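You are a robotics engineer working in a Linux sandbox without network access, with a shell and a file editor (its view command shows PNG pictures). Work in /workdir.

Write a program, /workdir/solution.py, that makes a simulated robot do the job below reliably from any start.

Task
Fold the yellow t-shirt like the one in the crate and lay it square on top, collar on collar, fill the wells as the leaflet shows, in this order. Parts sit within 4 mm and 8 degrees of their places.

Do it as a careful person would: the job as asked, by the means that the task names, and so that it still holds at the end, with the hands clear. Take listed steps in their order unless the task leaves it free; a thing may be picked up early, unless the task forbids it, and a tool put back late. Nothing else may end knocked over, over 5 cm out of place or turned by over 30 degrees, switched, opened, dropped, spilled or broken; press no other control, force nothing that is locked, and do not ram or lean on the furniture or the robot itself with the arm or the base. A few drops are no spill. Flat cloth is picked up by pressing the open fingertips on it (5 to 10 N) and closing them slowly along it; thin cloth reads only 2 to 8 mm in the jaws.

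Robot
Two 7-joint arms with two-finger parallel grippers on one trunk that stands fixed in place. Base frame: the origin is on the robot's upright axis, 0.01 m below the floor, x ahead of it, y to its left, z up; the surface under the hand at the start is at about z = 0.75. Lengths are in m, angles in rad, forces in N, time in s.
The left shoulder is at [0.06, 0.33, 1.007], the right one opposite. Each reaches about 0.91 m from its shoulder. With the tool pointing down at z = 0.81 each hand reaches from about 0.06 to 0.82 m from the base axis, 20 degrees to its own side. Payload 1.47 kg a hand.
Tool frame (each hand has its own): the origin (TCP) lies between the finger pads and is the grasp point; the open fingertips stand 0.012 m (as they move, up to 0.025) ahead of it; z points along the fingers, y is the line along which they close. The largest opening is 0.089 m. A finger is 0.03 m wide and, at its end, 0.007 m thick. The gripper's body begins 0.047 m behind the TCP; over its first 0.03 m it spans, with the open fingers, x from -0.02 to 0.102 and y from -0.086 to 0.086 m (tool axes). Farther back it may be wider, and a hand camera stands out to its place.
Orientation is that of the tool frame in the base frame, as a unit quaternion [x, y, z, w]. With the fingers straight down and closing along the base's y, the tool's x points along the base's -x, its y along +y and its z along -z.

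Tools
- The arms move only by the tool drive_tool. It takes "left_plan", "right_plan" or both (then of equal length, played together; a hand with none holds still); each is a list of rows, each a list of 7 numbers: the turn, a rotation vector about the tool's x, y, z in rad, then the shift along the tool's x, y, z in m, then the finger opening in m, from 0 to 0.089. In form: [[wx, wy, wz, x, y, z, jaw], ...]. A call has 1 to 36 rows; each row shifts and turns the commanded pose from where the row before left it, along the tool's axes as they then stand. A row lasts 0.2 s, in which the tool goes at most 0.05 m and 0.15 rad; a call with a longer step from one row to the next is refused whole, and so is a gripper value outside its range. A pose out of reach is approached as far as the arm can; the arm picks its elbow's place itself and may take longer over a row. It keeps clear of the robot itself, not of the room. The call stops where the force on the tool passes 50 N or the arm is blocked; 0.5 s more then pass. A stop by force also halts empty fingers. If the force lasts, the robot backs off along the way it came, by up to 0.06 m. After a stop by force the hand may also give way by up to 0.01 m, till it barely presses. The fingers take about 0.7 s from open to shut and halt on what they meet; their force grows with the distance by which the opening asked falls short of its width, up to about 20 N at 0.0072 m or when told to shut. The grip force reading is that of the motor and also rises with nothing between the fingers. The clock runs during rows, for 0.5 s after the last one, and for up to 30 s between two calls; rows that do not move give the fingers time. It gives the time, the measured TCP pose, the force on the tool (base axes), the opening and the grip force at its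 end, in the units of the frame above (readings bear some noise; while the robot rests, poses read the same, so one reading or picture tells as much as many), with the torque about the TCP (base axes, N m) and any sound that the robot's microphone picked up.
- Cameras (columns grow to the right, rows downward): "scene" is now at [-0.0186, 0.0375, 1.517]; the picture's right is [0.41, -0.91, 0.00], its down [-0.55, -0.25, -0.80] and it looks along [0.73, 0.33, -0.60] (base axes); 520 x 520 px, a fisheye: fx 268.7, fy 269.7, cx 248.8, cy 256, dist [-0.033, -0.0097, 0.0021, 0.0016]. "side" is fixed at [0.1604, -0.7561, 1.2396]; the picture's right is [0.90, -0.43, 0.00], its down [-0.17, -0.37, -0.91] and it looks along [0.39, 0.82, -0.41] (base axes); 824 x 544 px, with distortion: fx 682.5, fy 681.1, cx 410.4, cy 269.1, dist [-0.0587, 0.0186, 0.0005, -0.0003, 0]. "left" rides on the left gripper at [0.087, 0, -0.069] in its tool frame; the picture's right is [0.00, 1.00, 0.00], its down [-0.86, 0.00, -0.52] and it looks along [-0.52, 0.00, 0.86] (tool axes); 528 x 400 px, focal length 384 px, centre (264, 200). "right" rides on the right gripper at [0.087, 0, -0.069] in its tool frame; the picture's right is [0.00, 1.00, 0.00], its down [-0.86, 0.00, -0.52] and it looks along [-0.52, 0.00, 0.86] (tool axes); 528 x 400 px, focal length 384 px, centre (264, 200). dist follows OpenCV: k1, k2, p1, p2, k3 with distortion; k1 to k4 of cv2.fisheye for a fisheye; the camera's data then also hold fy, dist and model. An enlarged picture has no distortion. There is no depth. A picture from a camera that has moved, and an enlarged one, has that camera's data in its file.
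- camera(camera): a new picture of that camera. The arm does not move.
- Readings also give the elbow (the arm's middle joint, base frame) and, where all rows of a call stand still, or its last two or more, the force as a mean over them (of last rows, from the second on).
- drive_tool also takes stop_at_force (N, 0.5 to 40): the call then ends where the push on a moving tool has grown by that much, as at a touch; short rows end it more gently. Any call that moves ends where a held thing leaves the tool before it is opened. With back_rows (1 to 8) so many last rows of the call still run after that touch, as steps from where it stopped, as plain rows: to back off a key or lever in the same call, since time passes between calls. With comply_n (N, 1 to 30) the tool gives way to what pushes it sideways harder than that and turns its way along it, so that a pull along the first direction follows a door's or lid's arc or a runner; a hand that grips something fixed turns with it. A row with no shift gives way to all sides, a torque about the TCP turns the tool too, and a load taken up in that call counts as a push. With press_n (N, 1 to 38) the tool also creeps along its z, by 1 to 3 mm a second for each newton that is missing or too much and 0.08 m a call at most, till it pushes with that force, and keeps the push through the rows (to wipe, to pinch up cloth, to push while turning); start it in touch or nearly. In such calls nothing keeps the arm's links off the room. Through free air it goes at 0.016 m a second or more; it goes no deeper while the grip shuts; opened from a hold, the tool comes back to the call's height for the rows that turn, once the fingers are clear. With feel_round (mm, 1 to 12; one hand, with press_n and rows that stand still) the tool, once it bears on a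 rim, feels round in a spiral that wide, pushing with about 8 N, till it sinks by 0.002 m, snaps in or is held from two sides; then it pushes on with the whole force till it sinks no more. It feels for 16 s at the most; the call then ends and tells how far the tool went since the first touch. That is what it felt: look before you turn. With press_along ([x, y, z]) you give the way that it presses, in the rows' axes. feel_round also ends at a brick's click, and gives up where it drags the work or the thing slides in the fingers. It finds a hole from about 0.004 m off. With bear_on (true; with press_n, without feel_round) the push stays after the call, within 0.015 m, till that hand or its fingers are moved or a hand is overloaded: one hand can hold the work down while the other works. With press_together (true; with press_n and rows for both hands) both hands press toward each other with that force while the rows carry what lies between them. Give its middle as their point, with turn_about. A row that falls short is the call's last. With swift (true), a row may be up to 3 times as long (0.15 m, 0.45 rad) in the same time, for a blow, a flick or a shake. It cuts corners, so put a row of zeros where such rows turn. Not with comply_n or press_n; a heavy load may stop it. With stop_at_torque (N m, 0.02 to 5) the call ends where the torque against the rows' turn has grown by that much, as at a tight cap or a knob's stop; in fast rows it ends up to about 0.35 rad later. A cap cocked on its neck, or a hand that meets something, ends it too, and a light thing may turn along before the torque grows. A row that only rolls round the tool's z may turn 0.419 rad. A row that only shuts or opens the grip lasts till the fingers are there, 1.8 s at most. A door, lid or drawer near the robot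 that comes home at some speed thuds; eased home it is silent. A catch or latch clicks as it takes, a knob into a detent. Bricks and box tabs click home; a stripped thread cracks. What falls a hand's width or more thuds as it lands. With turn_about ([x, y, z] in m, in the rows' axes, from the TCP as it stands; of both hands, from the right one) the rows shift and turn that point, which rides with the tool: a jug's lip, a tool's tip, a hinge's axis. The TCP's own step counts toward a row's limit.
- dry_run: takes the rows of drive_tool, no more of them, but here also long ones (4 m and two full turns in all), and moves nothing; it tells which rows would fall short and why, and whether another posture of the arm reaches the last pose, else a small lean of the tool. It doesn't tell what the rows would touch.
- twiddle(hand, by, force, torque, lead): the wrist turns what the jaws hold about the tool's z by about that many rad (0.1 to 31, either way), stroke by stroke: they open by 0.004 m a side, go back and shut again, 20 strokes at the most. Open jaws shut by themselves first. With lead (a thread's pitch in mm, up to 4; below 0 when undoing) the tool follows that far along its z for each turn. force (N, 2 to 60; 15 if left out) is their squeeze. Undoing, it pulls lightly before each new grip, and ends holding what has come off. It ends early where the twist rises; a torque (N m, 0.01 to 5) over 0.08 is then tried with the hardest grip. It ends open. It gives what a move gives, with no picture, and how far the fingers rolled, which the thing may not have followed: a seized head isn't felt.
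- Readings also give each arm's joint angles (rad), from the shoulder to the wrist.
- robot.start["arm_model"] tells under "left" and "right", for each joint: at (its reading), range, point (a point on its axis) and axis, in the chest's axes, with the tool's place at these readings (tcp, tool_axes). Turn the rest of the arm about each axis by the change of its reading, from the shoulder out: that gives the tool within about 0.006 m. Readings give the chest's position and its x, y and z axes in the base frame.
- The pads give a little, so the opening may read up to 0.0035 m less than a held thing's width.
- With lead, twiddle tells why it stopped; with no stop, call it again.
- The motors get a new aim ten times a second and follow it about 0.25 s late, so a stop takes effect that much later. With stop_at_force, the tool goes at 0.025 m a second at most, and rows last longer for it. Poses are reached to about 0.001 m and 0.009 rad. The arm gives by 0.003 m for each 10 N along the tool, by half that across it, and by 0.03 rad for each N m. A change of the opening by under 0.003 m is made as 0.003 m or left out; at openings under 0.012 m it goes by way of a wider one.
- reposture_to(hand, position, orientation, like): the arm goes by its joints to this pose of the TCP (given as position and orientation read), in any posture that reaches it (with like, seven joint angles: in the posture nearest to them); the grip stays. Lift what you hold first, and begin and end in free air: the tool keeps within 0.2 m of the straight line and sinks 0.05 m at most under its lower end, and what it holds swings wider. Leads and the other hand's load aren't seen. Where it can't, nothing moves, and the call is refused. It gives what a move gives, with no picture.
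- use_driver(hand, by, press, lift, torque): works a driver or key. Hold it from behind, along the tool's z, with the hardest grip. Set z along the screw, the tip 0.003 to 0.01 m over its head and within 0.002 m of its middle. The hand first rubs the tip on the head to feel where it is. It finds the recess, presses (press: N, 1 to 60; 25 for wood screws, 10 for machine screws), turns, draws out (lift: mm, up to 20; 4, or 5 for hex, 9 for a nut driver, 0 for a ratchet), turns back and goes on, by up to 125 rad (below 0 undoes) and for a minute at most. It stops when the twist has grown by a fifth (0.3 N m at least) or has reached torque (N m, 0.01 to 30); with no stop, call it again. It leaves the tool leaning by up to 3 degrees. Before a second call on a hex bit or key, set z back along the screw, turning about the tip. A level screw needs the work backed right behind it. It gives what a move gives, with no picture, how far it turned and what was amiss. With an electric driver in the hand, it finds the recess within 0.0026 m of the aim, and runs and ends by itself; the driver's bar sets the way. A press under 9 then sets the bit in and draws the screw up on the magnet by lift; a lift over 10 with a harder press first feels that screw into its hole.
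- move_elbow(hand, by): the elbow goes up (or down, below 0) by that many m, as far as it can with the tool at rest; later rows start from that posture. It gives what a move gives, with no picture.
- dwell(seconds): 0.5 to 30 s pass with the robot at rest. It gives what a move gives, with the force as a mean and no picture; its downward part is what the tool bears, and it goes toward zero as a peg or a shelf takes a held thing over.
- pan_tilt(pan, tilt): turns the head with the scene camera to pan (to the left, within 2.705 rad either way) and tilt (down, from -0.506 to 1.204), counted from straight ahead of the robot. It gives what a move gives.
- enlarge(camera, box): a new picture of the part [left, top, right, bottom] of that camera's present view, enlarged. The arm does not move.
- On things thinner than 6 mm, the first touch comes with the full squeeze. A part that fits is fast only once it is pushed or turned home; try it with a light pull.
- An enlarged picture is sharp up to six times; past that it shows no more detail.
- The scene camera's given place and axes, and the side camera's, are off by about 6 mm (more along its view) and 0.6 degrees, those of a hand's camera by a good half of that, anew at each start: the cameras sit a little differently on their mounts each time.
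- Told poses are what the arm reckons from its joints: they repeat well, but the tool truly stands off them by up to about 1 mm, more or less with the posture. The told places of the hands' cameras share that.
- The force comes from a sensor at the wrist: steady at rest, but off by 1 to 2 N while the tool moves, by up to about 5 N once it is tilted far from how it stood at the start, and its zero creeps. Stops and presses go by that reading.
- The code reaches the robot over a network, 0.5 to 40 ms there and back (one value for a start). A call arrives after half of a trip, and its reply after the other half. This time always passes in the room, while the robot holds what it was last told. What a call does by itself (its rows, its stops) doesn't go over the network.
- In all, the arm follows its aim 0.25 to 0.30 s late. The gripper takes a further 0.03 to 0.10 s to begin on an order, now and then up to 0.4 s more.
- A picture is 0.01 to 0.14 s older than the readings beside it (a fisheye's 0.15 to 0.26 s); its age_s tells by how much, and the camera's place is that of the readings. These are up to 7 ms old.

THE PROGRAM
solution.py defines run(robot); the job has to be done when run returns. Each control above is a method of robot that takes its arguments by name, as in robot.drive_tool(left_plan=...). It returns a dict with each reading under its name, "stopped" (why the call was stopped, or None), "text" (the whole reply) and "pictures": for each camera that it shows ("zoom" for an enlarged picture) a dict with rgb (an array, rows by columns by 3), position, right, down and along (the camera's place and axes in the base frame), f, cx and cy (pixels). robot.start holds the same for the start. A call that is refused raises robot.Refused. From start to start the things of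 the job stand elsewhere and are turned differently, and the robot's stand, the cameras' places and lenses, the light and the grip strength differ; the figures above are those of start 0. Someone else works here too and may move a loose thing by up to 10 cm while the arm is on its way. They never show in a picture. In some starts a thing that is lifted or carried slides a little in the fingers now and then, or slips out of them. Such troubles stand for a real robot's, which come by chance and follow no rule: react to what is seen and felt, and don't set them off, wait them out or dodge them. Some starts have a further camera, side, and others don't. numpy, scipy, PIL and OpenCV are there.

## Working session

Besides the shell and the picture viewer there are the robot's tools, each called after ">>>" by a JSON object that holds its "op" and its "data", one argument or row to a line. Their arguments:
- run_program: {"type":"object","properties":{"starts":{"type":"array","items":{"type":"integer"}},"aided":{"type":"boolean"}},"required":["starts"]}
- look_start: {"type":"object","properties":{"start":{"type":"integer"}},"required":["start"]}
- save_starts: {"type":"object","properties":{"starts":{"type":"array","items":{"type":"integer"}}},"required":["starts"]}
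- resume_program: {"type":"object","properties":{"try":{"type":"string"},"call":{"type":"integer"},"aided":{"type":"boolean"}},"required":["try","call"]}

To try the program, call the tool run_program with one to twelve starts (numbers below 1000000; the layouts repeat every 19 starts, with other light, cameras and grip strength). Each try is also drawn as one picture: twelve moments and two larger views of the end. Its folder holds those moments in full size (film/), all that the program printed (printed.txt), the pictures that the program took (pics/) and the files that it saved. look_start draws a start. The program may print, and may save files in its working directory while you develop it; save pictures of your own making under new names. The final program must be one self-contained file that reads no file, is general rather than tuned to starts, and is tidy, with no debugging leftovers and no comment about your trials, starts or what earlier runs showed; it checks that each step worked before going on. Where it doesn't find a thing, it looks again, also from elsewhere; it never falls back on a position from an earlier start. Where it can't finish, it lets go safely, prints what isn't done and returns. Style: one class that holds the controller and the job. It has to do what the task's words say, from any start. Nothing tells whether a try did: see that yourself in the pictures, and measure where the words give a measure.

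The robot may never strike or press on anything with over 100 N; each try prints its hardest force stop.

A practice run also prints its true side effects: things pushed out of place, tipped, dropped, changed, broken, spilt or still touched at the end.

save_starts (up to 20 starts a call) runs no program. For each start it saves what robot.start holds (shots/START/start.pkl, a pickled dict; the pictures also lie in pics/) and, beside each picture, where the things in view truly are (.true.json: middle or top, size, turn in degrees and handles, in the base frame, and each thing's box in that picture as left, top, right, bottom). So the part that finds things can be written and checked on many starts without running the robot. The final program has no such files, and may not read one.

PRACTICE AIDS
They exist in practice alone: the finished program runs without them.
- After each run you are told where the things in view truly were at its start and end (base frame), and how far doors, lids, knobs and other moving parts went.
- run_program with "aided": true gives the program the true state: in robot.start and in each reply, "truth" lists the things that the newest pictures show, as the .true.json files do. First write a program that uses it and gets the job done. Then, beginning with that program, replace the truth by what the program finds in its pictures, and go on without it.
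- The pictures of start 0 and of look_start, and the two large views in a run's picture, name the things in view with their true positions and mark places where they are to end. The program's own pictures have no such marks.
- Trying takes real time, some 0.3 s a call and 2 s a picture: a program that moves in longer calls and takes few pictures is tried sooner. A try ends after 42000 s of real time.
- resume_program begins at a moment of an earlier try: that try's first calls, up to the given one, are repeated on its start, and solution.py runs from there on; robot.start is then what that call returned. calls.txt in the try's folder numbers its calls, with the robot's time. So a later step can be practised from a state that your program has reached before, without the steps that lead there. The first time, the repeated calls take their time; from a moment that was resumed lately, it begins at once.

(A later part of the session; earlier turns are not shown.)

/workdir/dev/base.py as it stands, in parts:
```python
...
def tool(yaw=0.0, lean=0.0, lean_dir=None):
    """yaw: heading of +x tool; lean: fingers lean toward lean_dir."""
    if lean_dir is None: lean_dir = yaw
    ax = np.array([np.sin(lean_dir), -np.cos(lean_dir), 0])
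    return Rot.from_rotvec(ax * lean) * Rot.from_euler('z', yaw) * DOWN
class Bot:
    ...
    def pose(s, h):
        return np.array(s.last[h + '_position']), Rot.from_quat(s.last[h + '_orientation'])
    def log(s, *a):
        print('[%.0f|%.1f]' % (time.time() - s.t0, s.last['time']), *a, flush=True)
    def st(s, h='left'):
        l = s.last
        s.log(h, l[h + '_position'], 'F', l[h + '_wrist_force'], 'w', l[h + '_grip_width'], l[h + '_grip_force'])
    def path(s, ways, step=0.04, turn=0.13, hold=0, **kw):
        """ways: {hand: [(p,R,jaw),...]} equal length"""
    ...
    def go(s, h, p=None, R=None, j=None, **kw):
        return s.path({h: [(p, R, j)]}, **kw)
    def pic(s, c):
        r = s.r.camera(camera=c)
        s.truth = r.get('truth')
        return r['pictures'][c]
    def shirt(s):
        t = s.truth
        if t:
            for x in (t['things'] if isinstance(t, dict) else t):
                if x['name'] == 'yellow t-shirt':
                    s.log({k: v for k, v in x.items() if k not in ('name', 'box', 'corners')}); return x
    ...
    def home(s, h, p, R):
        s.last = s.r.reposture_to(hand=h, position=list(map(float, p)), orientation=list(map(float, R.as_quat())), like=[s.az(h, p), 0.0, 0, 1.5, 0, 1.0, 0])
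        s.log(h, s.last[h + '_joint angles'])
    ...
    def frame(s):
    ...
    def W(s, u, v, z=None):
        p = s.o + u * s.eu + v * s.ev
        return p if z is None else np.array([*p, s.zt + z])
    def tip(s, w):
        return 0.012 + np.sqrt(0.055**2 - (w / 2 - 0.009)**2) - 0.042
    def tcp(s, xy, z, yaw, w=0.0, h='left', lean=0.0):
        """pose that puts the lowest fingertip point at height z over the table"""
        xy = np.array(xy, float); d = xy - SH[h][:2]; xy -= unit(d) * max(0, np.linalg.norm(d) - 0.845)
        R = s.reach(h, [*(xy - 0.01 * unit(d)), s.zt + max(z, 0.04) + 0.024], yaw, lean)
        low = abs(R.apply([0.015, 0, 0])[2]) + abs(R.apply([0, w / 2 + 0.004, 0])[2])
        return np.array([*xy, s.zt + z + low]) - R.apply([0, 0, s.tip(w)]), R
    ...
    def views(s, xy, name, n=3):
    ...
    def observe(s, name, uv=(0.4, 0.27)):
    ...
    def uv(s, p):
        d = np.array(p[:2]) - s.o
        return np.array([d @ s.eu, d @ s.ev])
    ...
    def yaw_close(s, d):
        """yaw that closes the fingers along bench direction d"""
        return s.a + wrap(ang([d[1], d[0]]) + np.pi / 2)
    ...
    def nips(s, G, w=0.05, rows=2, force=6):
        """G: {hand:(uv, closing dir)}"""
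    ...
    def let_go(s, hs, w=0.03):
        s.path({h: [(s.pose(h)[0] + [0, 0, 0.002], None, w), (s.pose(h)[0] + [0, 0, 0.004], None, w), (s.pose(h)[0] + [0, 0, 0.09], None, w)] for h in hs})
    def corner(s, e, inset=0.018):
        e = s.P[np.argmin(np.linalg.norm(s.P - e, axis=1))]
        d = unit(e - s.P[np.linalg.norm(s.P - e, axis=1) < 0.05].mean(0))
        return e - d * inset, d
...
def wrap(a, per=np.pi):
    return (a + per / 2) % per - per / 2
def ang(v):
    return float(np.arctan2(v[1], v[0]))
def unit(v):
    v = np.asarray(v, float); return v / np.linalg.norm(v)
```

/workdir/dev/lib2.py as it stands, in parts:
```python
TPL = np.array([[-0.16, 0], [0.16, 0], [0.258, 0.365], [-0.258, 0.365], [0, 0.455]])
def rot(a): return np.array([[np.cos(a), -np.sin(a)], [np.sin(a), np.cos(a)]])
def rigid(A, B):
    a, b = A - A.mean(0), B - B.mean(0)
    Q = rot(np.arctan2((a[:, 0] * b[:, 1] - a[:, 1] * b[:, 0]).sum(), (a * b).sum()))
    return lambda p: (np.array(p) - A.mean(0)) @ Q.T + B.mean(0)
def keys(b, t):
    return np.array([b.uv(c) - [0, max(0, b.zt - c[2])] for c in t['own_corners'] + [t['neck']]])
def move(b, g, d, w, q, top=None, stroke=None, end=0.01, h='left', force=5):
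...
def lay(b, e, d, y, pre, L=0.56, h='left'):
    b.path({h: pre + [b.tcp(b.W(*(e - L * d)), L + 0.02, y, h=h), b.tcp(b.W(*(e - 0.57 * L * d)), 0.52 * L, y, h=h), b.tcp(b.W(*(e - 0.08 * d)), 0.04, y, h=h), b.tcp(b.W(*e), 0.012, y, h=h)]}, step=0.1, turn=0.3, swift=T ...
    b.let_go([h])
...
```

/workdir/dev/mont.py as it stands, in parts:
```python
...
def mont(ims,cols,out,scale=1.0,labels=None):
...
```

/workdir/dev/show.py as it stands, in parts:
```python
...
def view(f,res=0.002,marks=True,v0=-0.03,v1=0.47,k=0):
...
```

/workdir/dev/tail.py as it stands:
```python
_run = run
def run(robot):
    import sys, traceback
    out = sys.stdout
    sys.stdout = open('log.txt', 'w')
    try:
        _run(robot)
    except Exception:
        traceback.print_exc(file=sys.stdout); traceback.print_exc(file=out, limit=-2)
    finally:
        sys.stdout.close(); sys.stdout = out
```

View /workdir/start0/pics/000_scene.png

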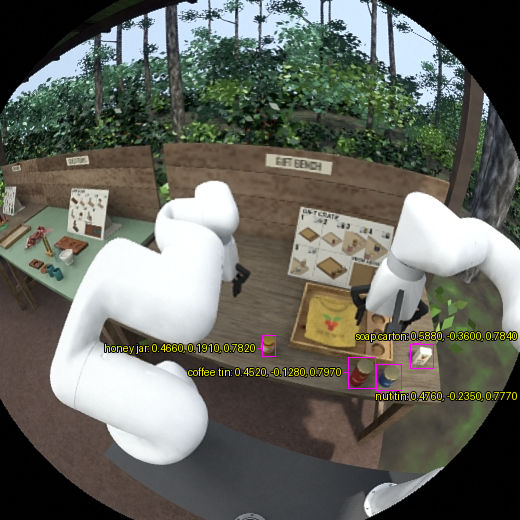

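View /workdir/start0/pics/000_side.png

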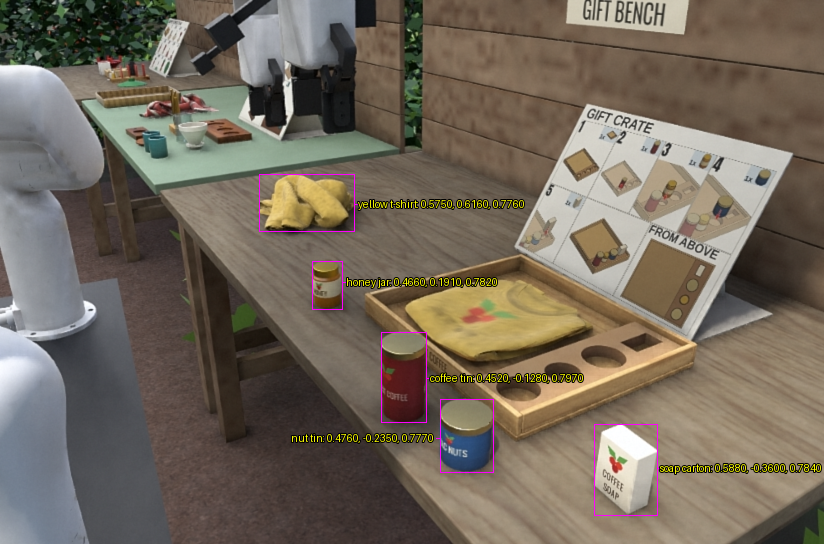

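View /workdir/start0/pics/000_left.png

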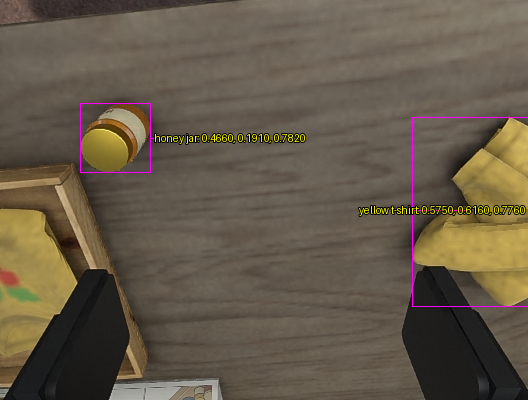

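```bash
cd /workdir && cat dev/show.py dev/hm.py dev/truth.py dev/w.sh; ls runs | head -150 | tr '\n' ' '; ls tmp; cat shots/1/pics/*scene.true.json | head -120
```

```text
import sys,os;sys.path.insert(0,'/workdir/dev')
from cam import *;from mont import mont
def view(f,res=0.002,marks=True,v0=-0.03,v1=0.47,k=0):
    if not os.path.exists(f): return np.zeros((10,10,3),np.uint8)
    d=pickle.load(open(f,'rb'));o=d['o']+0.4*np.array([-np.sin(d['a']),0])
    x1,y1=o[0]+v1,o[1]+0.8
    im,_=ortho(d['pics'][k],d['zt']+0.005,o[0]+v0,x1,o[1]+0.02,y1,res);im=im[:,:,::-1].copy()
    t=d.get('truth')
    if t and marks:
        for p,n in zip(t['own_corners']+[t['neck']],['H0','H1','S0','S1','N']):
            q=(int((y1-p[1])/res),int((x1-p[0])/res))
            cv2.circle(im,q,3,(255,0,0),-1);cv2.putText(im,'%s:%d'%(n,(p[2]-d['zt'])*1000),(q[0]+3,q[1]),0,0.35,(255,0,0),1)
        cv2.putText(im,'%.2f'%t['lies_open'],(im.shape[1]-40,14),0,0.5,(255,255,255),1)
    return im
if __name__=='__main__':
    run=sys.argv[1];starts=sys.argv[2].split(',');names=sys.argv[3].split(',');cols=int(sys.argv[4]);res=float(sys.argv[5]);v1=float(sys.argv[6]) if len(sys.argv)>6 else 0.47
    mont([view(f'/workdir/runs/{run}_start{s}/{n}.pkl',res,v1=v1) for s in starts for n in names],cols,'/workdir/tmp/a.png',1,[f'{s} {n}' for s in starts for n in names])
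import sys;sys.path.insert(0,'/workdir/dev')
from cam import *;from mont import mont
def hmap(f,res=0.002):
    d=pickle.load(open(f,'rb'));a=d['a'];ev=np.array([np.cos(a),np.sin(a)]);eu=np.array([-ev[1],ev[0]])
    U,V=np.meshgrid(np.arange(0.82,0.05,-res),np.arange(0.5,-0.02,-res));XY=d['o']+U[...,None]*eu+V[...,None]*ev
    h,q=relief(d['pics'],XY,d['zt']);pic=d['pics'][0]
    def at(z):
        uv=project(pic,np.dstack([XY,d['zt']+z])).astype(np.float32)-0.5
        return cv2.remap(pic['rgb'],uv[...,0],uv[...,1],cv2.INTER_LINEAR)
    m=yellow(at(0*h+0.004))
    ring=(cv2.dilate(m,np.ones((61,61)))>cv2.dilate(m,np.ones((15,15))))&(q>0.4)&(V>0.03)
    A=np.stack([U,V,1+0*U],-1);ok=ring&(abs(h)<0.011)
    for _ in range(3):
        pl=A@np.linalg.lstsq(A[ok],h[ok],rcond=None)[0];ok=ring&(abs(h-pl)<0.003)
    return at(np.where(m,h,pl)),h-pl,m
if __name__=='__main__':
    ims=[]
    for x in sys.argv[1:]:
        r,s,n=x.split(':');im,h,m=hmap(f'/workdir/runs/{r}_start{s}/{n}.pkl')
        ims+=[im[...,::-1].copy(),cv2.applyColorMap(np.clip(h/0.04*255,0,255).astype(np.uint8),cv2.COLORMAP_TURBO)*m[...,None]]
    mont(ims,4,'/workdir/tmp/a.png',1,[x for x in sys.argv[1:] for _ in (0,1)])
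import json,glob
def truth(i):
    T={}
    for f in glob.glob(f'/workdir/shots/{i}/pics/*.true.json'):
        for t in json.load(open(f))['things']: T[t['name']]=t
    return T
for d in $(ls -d runs/$1_start* | sort -t t -k3 -n); do echo ${d#*start} $(grep -A2 nips $d/log.txt | grep -o 'w 0.0[01].*' | awk '{print $2}') $(grep -c STOP $d/log.txt); done
002_start4 003_start2 004_start12 004_start2 004_start8 005_start11 005_start12 005_start13 005_start15 005_start16 005_start18 005_start24 005_start27 005_start3 005_start30 005_start5 005_start8 006_start100 006_start108 006_start13 006_start24 006_start32 006_start43 006_start5 006_start51 006_start62 006_start70 006_start81 006_start89 007_start100 007_start108 007_start13 007_start24 007_start27 007_start43 007_start5 007_start51 007_start62 007_start70 007_start8 007_start81 008_start12 008_start13 008_start15 008_start16 008_start18 008_start24 008_start27 008_start31 008_start34 008_start35 008_start5 008_start8 009_start12 009_start13 009_start15 009_start16 009_start18 009_start24 009_start27 009_start31 009_start34 009_start35 009_start5 009_start8 010_start12 010_start13 010_start15 010_start16 010_start18 010_start24 010_start27 010_start31 010_start34 010_start35 010_start5 010_start8 011_start12 011_start13 011_start15 011_start16 011_start18 011_start24 011_start27 011_start31 011_start34 011_start35 011_start5 011_start8 a.png
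b.png
{"time_s": 0.0, "things": [{"name": "yellow t-shirt", "centre": [0.558, 0.772, 0.761], "corners": [[0.661, 0.835, 0.737], [0.508, 0.913, 0.742], [0.446, 0.709, 0.74], [0.599, 0.645, 0.764]], "top_z": 0.815, "own_corners": [[0.511, 0.736, 0.74], [0.525, 0.788, 0.736], [0.576, 0.743, 0.735], [0.52, 0.913, 0.742]], "lies_open": 0.2, "neck": [0.587, 0.82, 0.736], "box": [182, 228, 207, 263]}, {"name": "coffee tin", "centre": [0.46, 0.071, 0.782], "size": [0.052, 0.052, 0.095], "yaw": -86.0, "tilt": 0, "foot_top_z": [0.734, 0.829], "box": [311, 316, 335, 347]}, {"name": "honey jar", "centre": [0.518, 0.491, 0.767], "size": [0.044, 0.044, 0.065], "yaw": -10.0, "tilt": 0, "foot_top_z": [0.734, 0.799], "box": [219, 263, 231, 283]}, {"name": "nut tin", "centre": [0.436, -0.067, 0.762], "size": [0.056, 0.056, 0.056], "yaw": 78.0, "tilt": 0, "foot_top_z": [0.734, 0.79], "box": [344, 345, 368, 371]}, {"name": "soap carton", "centre": [0.466, 0.167, 0.769], "size": [0.05, 0.028, 0.07], "yaw": -174.0, "tilt": 0, "foot_top_z": [0.734, 0.804], "box": [288, 308, 304, 333]}, {"name": "gift crate", "centre": [0.66, 0.201, 0.752], "size": [0.37, 0.31, 0.036], "yaw": -85.0, "tilt": 0, "foot_top_z": [0.734, 0.77], "box": [247, 241, 359, 336]}, {"name": "folded yellow t-shirt", "centre": [0.653, 0.251, 0.753], "size": [0.215, 0.244, 0.021], "yaw": -85.0, "tilt": 0, "foot_top_z": [0.742, 0.763], "box": [264, 255, 328, 307]}]}
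```

```bash
cd /workdir && python3 - <<'E'
import sys;sys.path.insert(0,'dev')
from show import *
L=[('010',5,'s4'),('010',15,'s4'),('011',5,'s1'),('011',12,'s1')]
mont([view(f'/workdir/runs/{r}_start{s}/{n}.pkl',0.0013,v1=0.55) for r,s,n in L],2,'/workdir/tmp/a.png',1,[str(x) for x in L])
E
```

```text
(no output)
```

View /workdir/tmp/a.png

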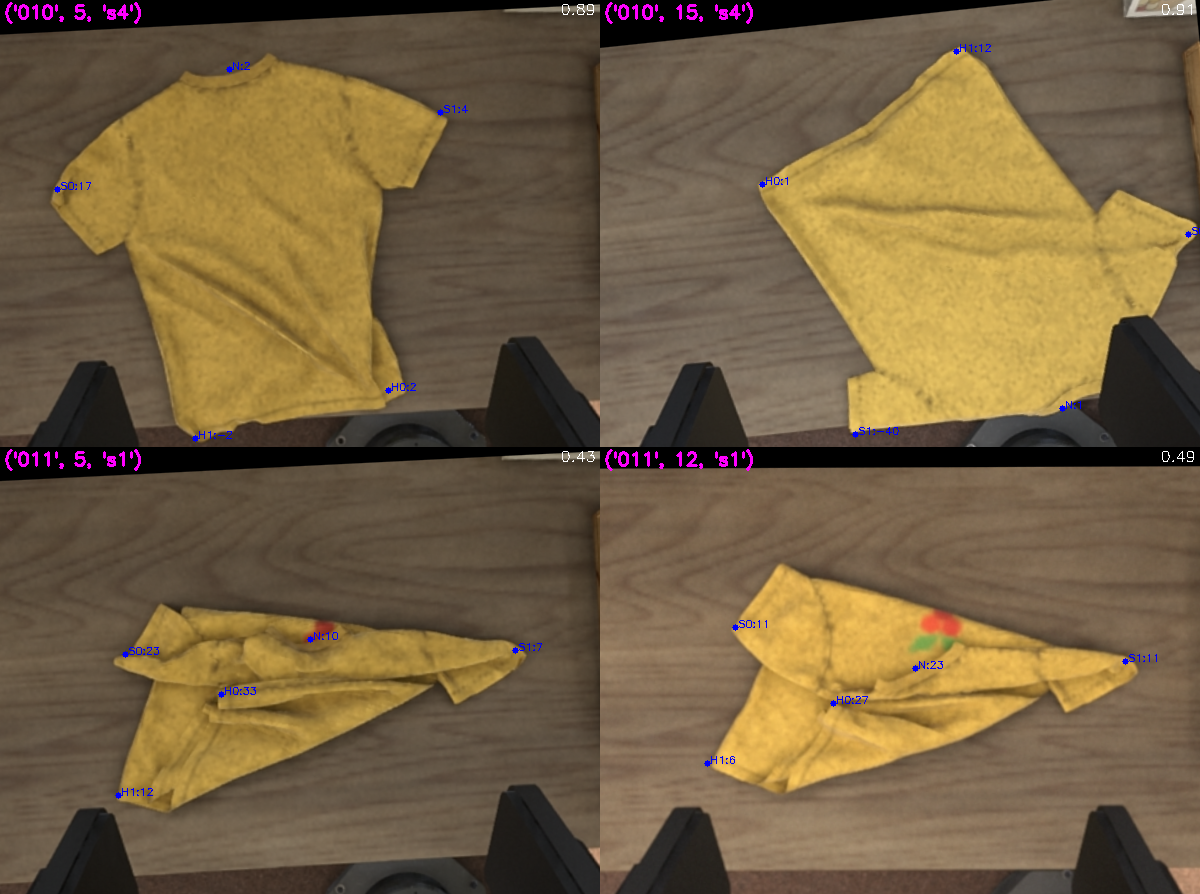

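```bash
cd /workdir && cat > dev/lib3.py <<'E'
def safe(p): return np.array([np.clip(p[0], 0.03, 0.8), np.clip(p[1], 0.012, 0.5)])
HS = ('left', 'right')
def first2(b, robot, e, al, dy, sgn):
    b.truth = robot.start['truth']; t = b.shirt()
    m = np.array(t['centre'][:2]); c = np.array(t['own_corners'][3][:2])
    a = ang(c - m) - np.arctan2(145, -10)
    b.home('right', [0.4, -0.35, 1.1], tool(0, 0.3))
    b.home('left', [0.5, 0.35, 1.15], tool(0, 0.54))
    b.last = robot.pan_tilt(pan=0.5, tilt=0.8)
    g = m + rot(a) @ [-0.012, 0.135]; yaw = wrap(a)
    b.nips({'left': (b.uv(g), [np.cos(a - b.a), -np.sin(a - b.a)])}, 0.06, 1)
    d = np.array([np.cos(al), -np.sin(al)]); y = b.a + al + dy + sgn * np.pi; e = np.array(e)
    q = b.W(0.35, 0.08)
    b.path({'left': [b.tcp(g, 0.1, yaw), b.tcp((g + q) / 2, 0.45, yaw + 0.3 * (y - yaw)), b.tcp(q, 0.58, yaw + 0.65 * (y - yaw)), b.tcp(b.W(*(e - 0.56 * d)), 0.58, y)]}, step=0.049, turn=0.148, hold=4)
    b.pic('scene')
    lay(b, e, d, y, [])
    b.path({'left': [b.tcp(b.W(*e), 0.25, y / 2), b.tcp(b.W(0.4, 0.2), 0.4, 0.0)]}, step=0.14, turn=0.44, swift=True)
def pair(b, c, span, z, ys, lean=0.0, ax=(1, 0)):
    return {h: b.tcp(b.W(*(np.array(c) + s * span / 2 * np.array(ax))), z, ys[h], h=h, lean=lean) for h, s in zip(HS, (1, -1))}
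def both(b, L, **kw):
    r = b.path({h: [x[h] for x in L] for h in HS}, **kw)
    b.log('err', [np.round(b.pose(h)[0] - L[-1][h][0], 3) for h in HS], [b.last[h + '_wrist_force'] for h in HS], [b.last[h + '_grip_width'] for h in HS])
def turn_to(b, G, ys, z=0.12):
    b.path({h: [(*b.tcp(b.W(*G[h]), z, ys[h], h=h), 0.05)] for h in G}, step=0.12, turn=0.4, swift=True)
def nips2(b, G, ys, w=0.05, force=5, z=0.0):
    P = {h: b.tcp(b.W(*G[h]), z, ys[h], w, h) for h in G}; up = lambda z: np.array([0, 0, z])
    b.log('nips', G, ys)
    turn_to(b, G, ys)
    b.path({h: [(P[h][0] + up(0.018), P[h][1], w)] for h in G})
    for h in G: b.go(h, P[h][0] - up(0.004), stop_at_force=3, step=0.005)
    Q = {h: b.pose(h)[0] - up((force - b.last[h + '_wrist_force'][2]) * 0.0003) for h in G}
    for h in G: b.st(h)
    b.path({h: [(Q[h], None, w), (Q[h] + up(b.tip(0) - b.tip(w)), None, 0.0)] for h in G})
    for h in G: b.st(h)
def away(b):
    b.path({'right': [([0.42, -0.3, 1.05], tool(0, 0.2))], 'left': [b.tcp(b.W(0.35, 0.2), 0.4, b.a)]}, step=0.12, turn=0.4, swift=True)
E
cat > dev/e10.py <<'E'
def run(robot):
    b = Bot(robot); b.frame()
    k = [5, 8, 12, 13, 15, 16, 18, 24, 27, 31, 34, 35].index(b.start)
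    first2(b, robot, [0.68, 0.17], -0.1, 0.3, 1 if k % 2 else -1)
    C = keys(b, b.observe('s1')); uc = 0.31
    (gl, dl), (gr, dr) = b.corner(C[3], 0.008), b.corner(C[2], 0.008)
    ys = dict(left=b.yaw_close(dl), right=b.yaw_close(dr))
    nips2(b, dict(left=safe(gl), right=safe(gr)), ys)
    tw = [1.3, 1.3, 0][k % 3]; y2 = dict(left=b.a - tw, right=b.a + tw)
    both(b, [pair(b, (gl + gr) / 2, min(0.44, np.linalg.norm(gl - gr)), 0.1, ys, ax=unit(gl - gr)), pair(b, (uc, 0.2), 0.45, 0.43, y2)], step=0.049)
    both(b, [pair(b, (uc, 0.2), 0.53, 0.43, y2)], stop_at_force=3)
    sp = np.linalg.norm(np.subtract(*[b.pose(h)[0] + b.pose(h)[1].apply([0, 0, 0.024]) for h in HS])) - 0.012; b.log('span', sp)
    b.pic('scene')
    vh = 0.41
    both(b, [pair(b, (uc, vh), sp, 0.40, y2)], hold=3)
    both(b, [pair(b, (uc, vh - 0.01), sp, 0.36, y2), pair(b, (uc, vh - 0.19), sp, 0.18, y2, 0.4), pair(b, (uc, vh - 0.33), sp, 0.05, y2, 0.4), pair(b, (uc, vh - 0.37), sp, 0.012, y2, 0.3)], step=0.049)
    b.let_go(HS); away(b)
    C = keys(b, b.observe('s2', (uc, 0.25))); f = rigid(TPL[:4], C[:4]); up = f([0, 1]) - f([0, 0]); ex = f([1, 0]) - f([0, 0])
    yn = (C[4] - f([0, 0])) @ up; b.log('yn', yn)
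    y3 = dict(left=b.a + 1.57, right=b.a - 1.57)
    if yn < 0.41:
        x = [0.09, 0.13][k // 6]; yt = 0.47 - 0.43 * (x - 0.062); yg = yn + 0.455 - yt
        nips2(b, dict(left=safe(f([-x, yg + 0.003])), right=safe(f([x, yg + 0.003]))), y3, 0.035, 4)
        both(b, [pair(b, f([0, yg + (yt - yg) * s]), 2 * x + 0.005, z, y3, ax=-ex) for s, z in [(0.1, 0.04), (0.5, 0.075), (0.9, 0.05), (1.05, 0.012)]], step=0.03)
        b.let_go(HS); away(b)
        C = keys(b, b.observe('s3', (uc, 0.25))); f = rigid(TPL[:4], C[:4]); up = f([0, 1]) - f([0, 0])
    g = f([0, 0.07]); b.nips({'left': (g, ex)}, 0.05, 1); y = b.yaws['left']; D = max(0.0, 0.015 - f([0, 0.47])[1])
    b.path({'left': [b.tcp(b.W(*g), 0.012, y), b.tcp(b.W(*(g + [0, D])), 0.012, y)]}); b.let_go(['left'])
    C = keys(b, b.observe('s4', (uc, 0.25))); f = rigid(TPL[[0, 1, 4]], C[[0, 1, 4]])
    def side(sgn, x):
        move(b, safe(f([sgn * (x[0] - 0.004), x[1]])), f([-sgn, 0]) - f([0, 0]), 0.05, safe(f([sgn * (0.228 - x[0]), x[1]])), None, None, end=0.014)
    up = f([0, 1]) - f([0, 0]); ex = f([1, 0]) - f([0, 0]); Q = (b.P - f([0, 0])) @ np.array([ex, up]).T
    for sgn in (1, -1):
        side(sgn, (np.max(sgn * Q[abs(Q[:, 1] - 0.07) < 0.01, 0]) - 0.005, 0.07))
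        p = Q[np.argmax(sgn * Q[:, 0])]; side(sgn, (abs(p[0]) - 0.01, p[1] - 0.005))
    C = keys(b, b.observe('f1', (uc, 0.25)))
    Q = (b.P - f([0, 0])) @ np.array([ex, up]).T; x = 0.088
    yt = np.mean([Q[abs(Q[:, 0] - s * x) < 0.005, 1].max() for s in (1, -1)]) - 0.012
    nips2(b, dict(left=safe(f([-x, yt])), right=safe(f([x, yt]))), y3, 0.06)
    c = f([0, yt]); c1 = c + [-0.06, -0.15]; top = [0.07, 0.13][(k // 3) % 2]; D = 0.44
    both(b, [pair(b, c, 2 * x, 0.03, y3, ax=-ex), pair(b, c1, 2 * x, 0.04, y3)] + [pair(b, c1 + [0.02 * s, D * s], 2 * x, z, y3) for s, z in [(0.08, 0.7 * top), (0.3, top), (0.75, top), (0.93, 0.06), (1, 0.02)]], step=0.04)
    b.pic('scene'); b.let_go(HS); away(b)
    b.observe('f2', (uc, 0.25))
    v0, v1 = np.percentile(b.P[:, 1], [1, 99]); G = {}
    for h, v in zip(HS, (v0 + 0.025, v1 - 0.055)):
        G[h] = np.array([b.P[abs(b.P[:, 1] - v) < 0.01, 0].min() + 0.008, v])
    y4 = dict(left=b.a, right=b.a)
    nips2(b, G, y4, 0.06)
    c = (G['left'] + G['right']) / 2; ax = unit(G['left'] - G['right']); sp = np.linalg.norm(G['left'] - G['right']); e = np.array([-0.135 - 0.1075 + 0.02, 0.29 - 0.015])
    both(b, [pair(b, c + [0.01, 0], sp, 0.08, y4, ax=ax), pair(b, (0.05, e[1]), sp, 0.12, y4, ax=(0, -1)), pair(b, e + [0.05, 0], sp, 0.09, y4, ax=(0, -1)), pair(b, e, sp, 0.045, y4, ax=(0, -1))], step=0.03)
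    b.pic('scene'); b.let_go(HS); away(b)
    b.views(b.W(-0.08, 0.29), 'c1', 2)
E
cat dev/cam.py dev/base.py dev/lib2.py dev/lib3.py dev/e10.py dev/tail.py > solution.py; python3 -c "import solution"
```

```text
(no output)
```

>>> {"op": "run_program", "data": {
  "starts": [5,8,12,13,15,16,18,24,27,31,34,35],
  "aided": true
}}

```text
start 5: the program ran to its end; ended at 172 s after 110 calls; force stops 0; side effects: none; picture: runs/012_start5/film.png
truly, at the start (base frame, m): yellow t-shirt middle [0.538, 0.395, 0.775], its own corners (two of the hem, then the upper outer ends) [[0.483, 0.374, 0.754], [0.511, 0.419, 0.751], [0.547, 0.361, 0.75], [0.542, 0.541, 0.756]], the middle of its top edge [0.58, 0.431, 0.751], 21% lying open; coffee tin middle [0.506, -0.328, 0.796], turned 65.0 degrees; honey jar middle [0.484, -0.128, 0.781], turned -164.0 degrees; nut tin middle [0.595, -0.529, 0.777], turned 84.0 degrees; soap carton middle [0.477, -0.244, 0.784], turned -68.0 degrees; folded yellow t-shirt middle [0.708, -0.233, 0.767], turned -88.0 degrees; gift crate middle [0.713, -0.282, 0.767], turned -87.0 degrees
truly, at the end (base frame, m): yellow t-shirt middle [0.664, 0.031, 0.764], its own corners (two of the hem, then the upper outer ends) [[0.699, 0.135, 0.766], [0.695, -0.09, 0.765], [0.823, -0.034, 0.756], [0.567, 0.128, 0.753]], the middle of its top edge [0.707, 0.04, 0.781], 29% lying open; coffee tin middle [0.506, -0.328, 0.796], turned 65.0 degrees; honey jar middle [0.484, -0.128, 0.781], turned -164.0 degrees; nut tin middle [0.595, -0.529, 0.777], turned 84.0 degrees; soap carton middle [0.477, -0.244, 0.784], turned -68.0 degrees; folded yellow t-shirt middle [0.708, -0.233, 0.767], turned -88.0 degrees; gift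 crate middle [0.713, -0.282, 0.767], turned -87.0 degrees

start 8: the program ran to its end; ended at 168 s after 97 calls; force stops 0; side effects: none; picture: runs/012_start8/film.png
truly, at the start (base frame, m): yellow t-shirt middle [0.677, 0.432, 0.76], its own corners (two of the hem, then the upper outer ends) [[0.619, 0.421, 0.739], [0.654, 0.462, 0.735], [0.68, 0.398, 0.734], [0.706, 0.576, 0.74]], the middle of its top edge [0.724, 0.462, 0.735], 20% lying open; coffee tin middle [0.507, -0.034, 0.781], turned 165.0 degrees; honey jar middle [0.474, -0.312, 0.766], turned 176.0 degrees; nut tin middle [0.489, -0.451, 0.761], turned 61.0 degrees; soap carton middle [0.504, -0.11, 0.768], turned -134.0 degrees; folded yellow t-shirt middle [0.704, -0.153, 0.752], turned -92.0 degrees; gift crate middle [0.706, -0.203, 0.751], turned -91.0 degrees
truly, at the end (base frame, m): yellow t-shirt middle [0.598, 0.309, 0.75], its own corners (two of the hem, then the upper outer ends) [[0.619, 0.335, 0.745], [0.744, 0.197, 0.735], [0.746, 0.424, 0.745], [0.482, 0.258, 0.734]], the middle of its top edge [0.645, 0.347, 0.735], 33% lying open; coffee tin middle [0.507, -0.034, 0.781], turned 165.0 degrees; honey jar middle [0.474, -0.312, 0.766], turned 176.0 degrees; nut tin middle [0.489, -0.451, 0.761], turned 61.0 degrees; soap carton middle [0.504, -0.11, 0.768], turned -134.0 degrees; gift crate middle [0.706, -0.203, 0.751], turned -91.0 degrees; folded yellow t-shirt middle [0.704, -0.153, 0.752], turned -92.0 degrees
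Traceback (most recent call last):
  File "solution.py", line 382, in run
    yt = np.mean([Q[abs(Q[:, 0] - s * x) < 0.005, 1].max() for s in (1, -1)]) - 0.012
                  ~~~~~~~~~~~~~~~~~~~~~~~~~~~~~~~~~~~~~~^^
ValueError: zero-size array to reduction operation maximum which has no identity

start 12: the program ran to its end; ended at 193 s after 127 calls; force stops 0; side effects: none; picture: runs/012_start12/film.png
truly, at the start (base frame, m): yellow t-shirt middle [0.618, 0.437, 0.761], its own corners (two of the hem, then the upper outer ends) [[0.559, 0.428, 0.74], [0.597, 0.467, 0.737], [0.619, 0.402, 0.736], [0.654, 0.578, 0.742]], the middle of its top edge [0.667, 0.463, 0.737], 20% lying open; coffee tin middle [0.539, -0.23, 0.782], turned -155.0 degrees; honey jar middle [0.549, -0.112, 0.767], turned 104.0 degrees; nut tin middle [0.532, -0.397, 0.763], turned -76.0 degrees; soap carton middle [0.554, -0.036, 0.77], turned 80.0 degrees; gift crate middle [0.748, -0.157, 0.753], turned -90.0 degrees; folded yellow t-shirt middle [0.744, -0.108, 0.753], turned -90.0 degrees
truly, at the end (base frame, m): yellow t-shirt middle [0.687, 0.285, 0.747], its own corners (two of the hem, then the upper outer ends) [[0.788, 0.416, 0.745], [0.769, 0.227, 0.743], [0.716, 0.292, 0.749], [0.675, 0.264, 0.743]], the middle of its top edge [0.8, 0.267, 0.737], 31% lying open; coffee tin middle [0.539, -0.23, 0.782], turned -155.0 degrees; honey jar middle [0.549, -0.112, 0.767], turned 104.0 degrees; nut tin middle [0.532, -0.397, 0.763], turned -76.0 degrees; soap carton middle [0.554, -0.036, 0.77], turned 80.0 degrees

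start 13: the program ran to its end; ended at 203 s after 127 calls; force stops 1, the hardest at 56 N; side effects: gift soap on the floor; picture: runs/012_start13/film.png
truly, at the start (base frame, m): yellow t-shirt middle [0.67, 0.317, 0.764], its own corners (two of the hem, then the upper outer ends) [[0.611, 0.313, 0.743], [0.65, 0.349, 0.74], [0.669, 0.282, 0.739], [0.715, 0.456, 0.745]], the middle of its top edge [0.72, 0.341, 0.74], 21% lying open; coffee tin middle [0.466, -0.247, 0.785], turned -179.0 degrees; honey jar middle [0.444, -0.131, 0.77], turned -75.0 degrees; nut tin middle [0.41, -0.386, 0.766], turned -109.0 degrees; soap carton middle [0.461, -0.025, 0.773], turned 100.0 degrees; folded yellow t-shirt middle [0.664, -0.228, 0.756], turned -96.0 degrees; gift crate middle [0.663, -0.278, 0.756], turned -95.0 degrees
truly, at the end (base frame, m): yellow t-shirt middle [0.738, -0.018, 0.769], its own corners (two of the hem, then the upper outer ends) [[0.762, -0.065, 0.767], [0.573, -0.036, 0.74], [0.764, 0.095, 0.768], [0.711, -0.14, 0.781]], the middle of its top edge [0.67, 0.019, 0.782], 27% lying open; coffee tin middle [0.466, -0.247, 0.785], turned -179.0 degrees; honey jar middle [0.444, -0.131, 0.77], turned -75.0 degrees; nut tin middle [0.41, -0.386, 0.766], turned -109.0 degrees; soap carton middle [0.65, 0.151, 0.012], turned 109.0 degrees; gift crate middle [0.663, -0.278, 0.756], turned -95.0 degrees; folded yellow t-shirt middle [0.664, -0.228, 0.756], turned -96.0 degrees

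start 15: the program ran to its end; ended at 95 s after 56 calls; force stops 0; side effects: farm tee on the floor; picture: runs/012_start15/film.png
truly, at the start (base frame, m): yellow t-shirt middle [0.639, 0.482, 0.775], its own corners (two of the hem, then the upper outer ends) [[0.589, 0.449, 0.754], [0.607, 0.5, 0.75], [0.655, 0.451, 0.75], [0.612, 0.625, 0.756]], the middle of its top edge [0.672, 0.527, 0.75], 20% lying open; coffee tin middle [0.524, -0.252, 0.796], turned -132.0 degrees; honey jar middle [0.527, -0.062, 0.781], turned 51.0 degrees; nut tin middle [0.542, -0.396, 0.777], turned 108.0 degrees; soap carton middle [0.551, -0.134, 0.784], turned -106.0 degrees; folded yellow t-shirt middle [0.741, -0.117, 0.767], turned -84.0 degrees; gift crate middle [0.75, -0.166, 0.767], turned -84.0 degrees
truly, at the end (base frame, m): yellow t-shirt middle [0.435, 0.304, 0.027], its own corners (two of the hem, then the upper outer ends) [[0.325, 0.439, 0.016], [0.368, 0.207, 0.014], [0.457, 0.07, 0.013], [0.44, 0.503, 0.01]], the middle of its top edge [0.428, 0.291, 0.01], 33% lying open; coffee tin middle [0.524, -0.252, 0.796], turned -132.0 degrees; honey jar middle [0.527, -0.062, 0.781], turned 51.0 degrees; nut tin middle [0.542, -0.396, 0.777], turned 108.0 degrees; soap carton middle [0.551, -0.134, 0.784], turned -106.0 degrees
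Traceback (most recent call last):
  File "solution.py", line 208, in observe
    m = yellow(at(0 * h + 0.004))
  File "solution.py", line 34, in yellow
    m = np.zeros_like(m); cv2.drawContours(m, [max(cs, key=cv2.contourArea)], -1, 1, -1)
                                               ~~~^^^^^^^^^^^^^^^^^^^^^^^^^
ValueError: max() iterable argument is empty

start 16: the program ran to its end; ended at 205 s after 127 calls; force stops 0; side effects: none; picture: runs/012_start16/film.png
truly, at the start (base frame, m): yellow t-shirt middle [0.749, 0.433, 0.762], its own corners (two of the hem, then the upper outer ends) [[0.69, 0.421, 0.741], [0.726, 0.462, 0.737], [0.752, 0.398, 0.736], [0.777, 0.576, 0.742]], the middle of its top edge [0.796, 0.462, 0.737], 20% lying open; coffee tin middle [0.473, -0.254, 0.783], turned 105.0 degrees; honey jar middle [0.522, -0.085, 0.768], turned -67.0 degrees; nut tin middle [0.495, -0.425, 0.763], turned 93.0 degrees; soap carton middle [0.525, -0.177, 0.77], turned -113.0 degrees; folded yellow t-shirt middle [0.721, -0.213, 0.754], turned -96.0 degrees; gift crate middle [0.718, -0.262, 0.753], turned -96.0 degrees
truly, at the end (base frame, m): yellow t-shirt middle [0.782, -0.009, 0.764], its own corners (two of the hem, then the upper outer ends) [[0.806, -0.069, 0.794], [0.803, -0.078, 0.795], [0.742, 0.078, 0.762], [0.848, -0.134, 0.782]], the middle of its top edge [0.773, 0.011, 0.791], 25% lying open; coffee tin middle [0.473, -0.254, 0.783], turned 105.0 degrees; honey jar middle [0.522, -0.085, 0.768], turned -67.0 degrees; nut tin middle [0.495, -0.425, 0.763], turned 93.0 degrees; soap carton middle [0.525, -0.177, 0.77], turned -113.0 degrees; gift crate middle [0.718, -0.262, 0.753], turned -96.0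 degrees; folded yellow t-shirt middle [0.721, -0.213, 0.754], turned -96.0 degrees

start 18: the program ran to its end; ended at 94 s after 56 calls; force stops 0; side effects: farm tee on the floor; picture: runs/012_start18/film.png
truly, at the start (base frame, m): yellow t-shirt middle [0.765, 0.374, 0.758], its own corners (two of the hem, then the upper outer ends) [[0.713, 0.346, 0.737], [0.734, 0.395, 0.733], [0.778, 0.342, 0.733], [0.75, 0.519, 0.739]], the middle of its top edge [0.801, 0.416, 0.733], 20% lying open; coffee tin middle [0.542, -0.307, 0.779], turned -84.0 degrees; honey jar middle [0.545, -0.045, 0.764], turned -33.0 degrees; nut tin middle [0.521, -0.49, 0.76], turned -94.0 degrees; soap carton middle [0.53, -0.183, 0.767], turned 57.0 degrees; gift crate middle [0.75, -0.266, 0.75], turned -95.0 degrees; folded yellow t-shirt middle [0.751, -0.216, 0.75], turned -95.0 degrees
truly, at the end (base frame, m): yellow t-shirt middle [0.552, 0.244, 0.009], its own corners (two of the hem, then the upper outer ends) [[0.415, 0.351, 0.001], [0.459, 0.161, -0.004], [0.56, 0.011, -0.007], [0.579, 0.467, 0.002]], the middle of its top edge [0.57, 0.246, -0.007], 33% lying open; coffee tin middle [0.542, -0.307, 0.779], turned -84.0 degrees; honey jar middle [0.545, -0.045, 0.764], turned -33.0 degrees; nut tin middle [0.521, -0.49, 0.76], turned -94.0 degrees; soap carton middle [0.53, -0.183, 0.767], turned 57.0 degrees
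Traceback (most recent call last):
IndexError: index -1 is out of bounds for axis 0 with size 0

start 24: the program ran to its end; ended at 162 s after 95 calls; force stops 0; side effects: none; picture: runs/012_start24/film.png
truly, at the start (base frame, m): yellow t-shirt middle [0.538, 0.395, 0.77], its own corners (two of the hem, then the upper outer ends) [[0.483, 0.374, 0.749], [0.511, 0.419, 0.745], [0.547, 0.361, 0.745], [0.542, 0.541, 0.751]], the middle of its top edge [0.58, 0.431, 0.745], 21% lying open; coffee tin middle [0.506, -0.328, 0.791], turned 65.0 degrees; honey jar middle [0.484, -0.128, 0.776], turned -164.0 degrees; nut tin middle [0.595, -0.529, 0.772], turned 84.0 degrees; soap carton middle [0.477, -0.244, 0.779], turned -68.0 degrees; gift crate middle [0.713, -0.282, 0.762], turned -87.0 degrees; folded yellow t-shirt middle [0.708, -0.233, 0.762], turned -88.0 degrees
truly, at the end (base frame, m): yellow t-shirt middle [0.67, 0.366, 0.758], its own corners (two of the hem, then the upper outer ends) [[0.761, 0.362, 0.768], [0.77, 0.276, 0.745], [0.729, 0.38, 0.752], [0.484, 0.471, 0.745]], the middle of its top edge [0.664, 0.386, 0.756], 33% lying open; coffee tin middle [0.506, -0.328, 0.791], turned 65.0 degrees; honey jar middle [0.484, -0.128, 0.776], turned -164.0 degrees; nut tin middle [0.595, -0.529, 0.772], turned 84.0 degrees; soap carton middle [0.477, -0.244, 0.779], turned -68.0 degrees; folded yellow t-shirt middle [0.708, -0.233, 0.762], turned -88.0 degrees; gift crate middle [0.713, -0.282, 0.762], turned -87.0 degrees
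Traceback (most recent call last):
  File "solution.py", line 382, in run
    yt = np.mean([Q[abs(Q[:, 0] - s * x) < 0.005, 1].max() for s in (1, -1)]) - 0.012
                  ~~~~~~~~~~~~~~~~~~~~~~~~~~~~~~~~~~~~~~^^
ValueError: zero-size array to reduction operation maximum which has no identity

start 27: the program ran to its end; ended at 91 s after 56 calls; force stops 0; side effects: farm tee on the floor; picture: runs/012_start27/film.png
truly, at the start (base frame, m): yellow t-shirt middle [0.677, 0.432, 0.768], its own corners (two of the hem, then the upper outer ends) [[0.619, 0.421, 0.748], [0.654, 0.462, 0.744], [0.68, 0.398, 0.743], [0.706, 0.576, 0.749]], the middle of its top edge [0.724, 0.462, 0.744], 20% lying open; coffee tin middle [0.507, -0.034, 0.789], turned 165.0 degrees; honey jar middle [0.474, -0.312, 0.774], turned 176.0 degrees; nut tin middle [0.489, -0.451, 0.77], turned 61.0 degrees; soap carton middle [0.504, -0.11, 0.777], turned -134.0 degrees; gift crate middle [0.706, -0.203, 0.76], turned -91.0 degrees; folded yellow t-shirt middle [0.704, -0.153, 0.76], turned -92.0 degrees
truly, at the end (base frame, m): yellow t-shirt middle [0.418, 0.287, 0.021], its own corners (two of the hem, then the upper outer ends) [[0.339, 0.431, 0.015], [0.367, 0.195, 0.031], [0.534, 0.07, 0.004], [0.499, 0.477, 0.005]], the middle of its top edge [0.429, 0.283, 0.004], 30% lying open; coffee tin middle [0.507, -0.034, 0.789], turned 165.0 degrees; honey jar middle [0.474, -0.312, 0.774], turned 176.0 degrees; nut tin middle [0.489, -0.451, 0.77], turned 61.0 degrees; soap carton middle [0.504, -0.11, 0.777], turned -134.0 degrees; gift crate middle [0.706, -0.203, 0.76], turned -91.0 degrees; folded yellow t-shirt middle [0.704, -0.153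, 0.76], turned -92.0 degrees
Traceback (most recent call last):
  File "solution.py", line 208, in observe
    m = yellow(at(0 * h + 0.004))
  File "solution.py", line 34, in yellow
    m = np.zeros_like(m); cv2.drawContours(m, [max(cs, key=cv2.contourArea)], -1, 1, -1)
                                               ~~~^^^^^^^^^^^^^^^^^^^^^^^^^
ValueError: max() iterable argument is empty

start 31: the program ran to its end; ended at 142 s after 97 calls; force stops 1, the hardest at 50 N; side effects: none; picture: runs/012_start31/film.png
truly, at the start (base frame, m): yellow t-shirt middle [0.618, 0.437, 0.759], its own corners (two of the hem, then the upper outer ends) [[0.559, 0.428, 0.738], [0.597, 0.467, 0.734], [0.619, 0.402, 0.733], [0.654, 0.578, 0.739]], the middle of its top edge [0.667, 0.463, 0.734], 20% lying open; coffee tin middle [0.539, -0.23, 0.78], turned -155.0 degrees; honey jar middle [0.549, -0.112, 0.765], turned 104.0 degrees; nut tin middle [0.532, -0.397, 0.76], turned -76.0 degrees; soap carton middle [0.554, -0.036, 0.767], turned 80.0 degrees; folded yellow t-shirt middle [0.744, -0.108, 0.751], turned -90.0 degrees; gift crate middle [0.748, -0.157, 0.75], turned -90.0 degrees
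truly, at the end (base frame, m): yellow t-shirt middle [0.671, 0.113, 0.759], its own corners (two of the hem, then the upper outer ends) [[0.661, 0.168, 0.734], [0.655, 0.089, 0.734], [0.616, 0.197, 0.733], [0.64, 0.049, 0.745]], the middle of its top edge [0.598, 0.051, 0.744], 19% lying open; coffee tin middle [0.539, -0.23, 0.78], turned -155.0 degrees; honey jar middle [0.549, -0.112, 0.765], turned 104.0 degrees; nut tin middle [0.532, -0.397, 0.76], turned -76.0 degrees; soap carton middle [0.554, -0.036, 0.767], turned 80.0 degrees
Traceback (most recent call last):
  File "solution.py", line 382, in run
    yt = np.mean([Q[abs(Q[:, 0] - s * x) < 0.005, 1].max() for s in (1, -1)]) - 0.012
                  ~~~~~~~~~~~~~~~~~~~~~~~~~~~~~~~~~~~~~~^^
ValueError: zero-size array to reduction operation maximum which has no identity

start 34: the program ran to its end; ended at 90 s after 56 calls; force stops 0; side effects: farm tee on the floor; picture: runs/012_start34/film.png
truly, at the start (base frame, m): yellow t-shirt middle [0.639, 0.482, 0.768], its own corners (two of the hem, then the upper outer ends) [[0.589, 0.449, 0.747], [0.607, 0.5, 0.743], [0.655, 0.451, 0.742], [0.612, 0.625, 0.748]], the middle of its top edge [0.672, 0.527, 0.743], 20% lying open; coffee tin middle [0.524, -0.252, 0.789], turned -132.0 degrees; honey jar middle [0.527, -0.062, 0.774], turned 51.0 degrees; nut tin middle [0.542, -0.396, 0.769], turned 108.0 degrees; soap carton middle [0.551, -0.134, 0.776], turned -106.0 degrees; gift crate middle [0.75, -0.166, 0.759], turned -84.0 degrees; folded yellow t-shirt middle [0.741, -0.117, 0.76], turned -84.0 degrees
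truly, at the end (base frame, m): yellow t-shirt middle [0.464, 0.293, 0.019], its own corners (two of the hem, then the upper outer ends) [[0.366, 0.355, 0.013], [0.414, 0.145, 0.031], [0.561, 0.101, 0.002], [0.481, 0.534, 0.002]], the middle of its top edge [0.479, 0.312, 0.005], 30% lying open; coffee tin middle [0.524, -0.252, 0.789], turned -132.0 degrees; honey jar middle [0.527, -0.062, 0.774], turned 51.0 degrees; nut tin middle [0.542, -0.396, 0.769], turned 108.0 degrees; soap carton middle [0.551, -0.134, 0.776], turned -106.0 degrees
Traceback (most recent call last):
  File "solution.py", line 208, in observe
    m = yellow(at(0 * h + 0.004))
  File "solution.py", line 34, in yellow
    m = np.zeros_like(m); cv2.drawContours(m, [max(cs, key=cv2.contourArea)], -1, 1, -1)
                                               ~~~^^^^^^^^^^^^^^^^^^^^^^^^^
ValueError: max() iterable argument is empty

start 35: the program ran to its end; ended at 206 s after 127 calls; force stops 2, the hardest at 66 N; side effects: gift crate was pushed out of place; picture: runs/012_start35/film.png
truly, at the start (base frame, m): yellow t-shirt middle [0.749, 0.433, 0.774], its own corners (two of the hem, then the upper outer ends) [[0.69, 0.421, 0.753], [0.726, 0.462, 0.749], [0.752, 0.398, 0.748], [0.777, 0.576, 0.754]], the middle of its top edge [0.796, 0.462, 0.749], 20% lying open; coffee tin middle [0.473, -0.254, 0.795], turned 105.0 degrees; honey jar middle [0.522, -0.085, 0.78], turned -67.0 degrees; nut tin middle [0.495, -0.425, 0.775], turned 93.0 degrees; soap carton middle [0.525, -0.177, 0.782], turned -113.0 degrees
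truly, at the end (base frame, m): yellow t-shirt middle [0.737, 0.048, 0.758], its own corners (two of the hem, then the upper outer ends) [[0.79, -0.002, 0.786], [0.733, -0.058, 0.755], [0.641, 0.174, 0.756], [0.591, 0.037, 0.761]], the middle of its top edge [0.8, 0.151, 0.757], 40% lying open; coffee tin middle [0.473, -0.254, 0.795], turned 105.0 degrees; honey jar middle [0.51, -0.094, 0.78], turned -36.0 degrees; nut tin middle [0.495, -0.425, 0.775], turned 93.0 degrees; soap carton middle [0.525, -0.177, 0.782], turned -113.0 degrees
```

```bash
cd /workdir && python3 dev/show.py 012 5,8,12,13,15,16,18,24,27,31,34,35 s1,s2,s4 6 0.003 0.52
```

```text
(no output)
```

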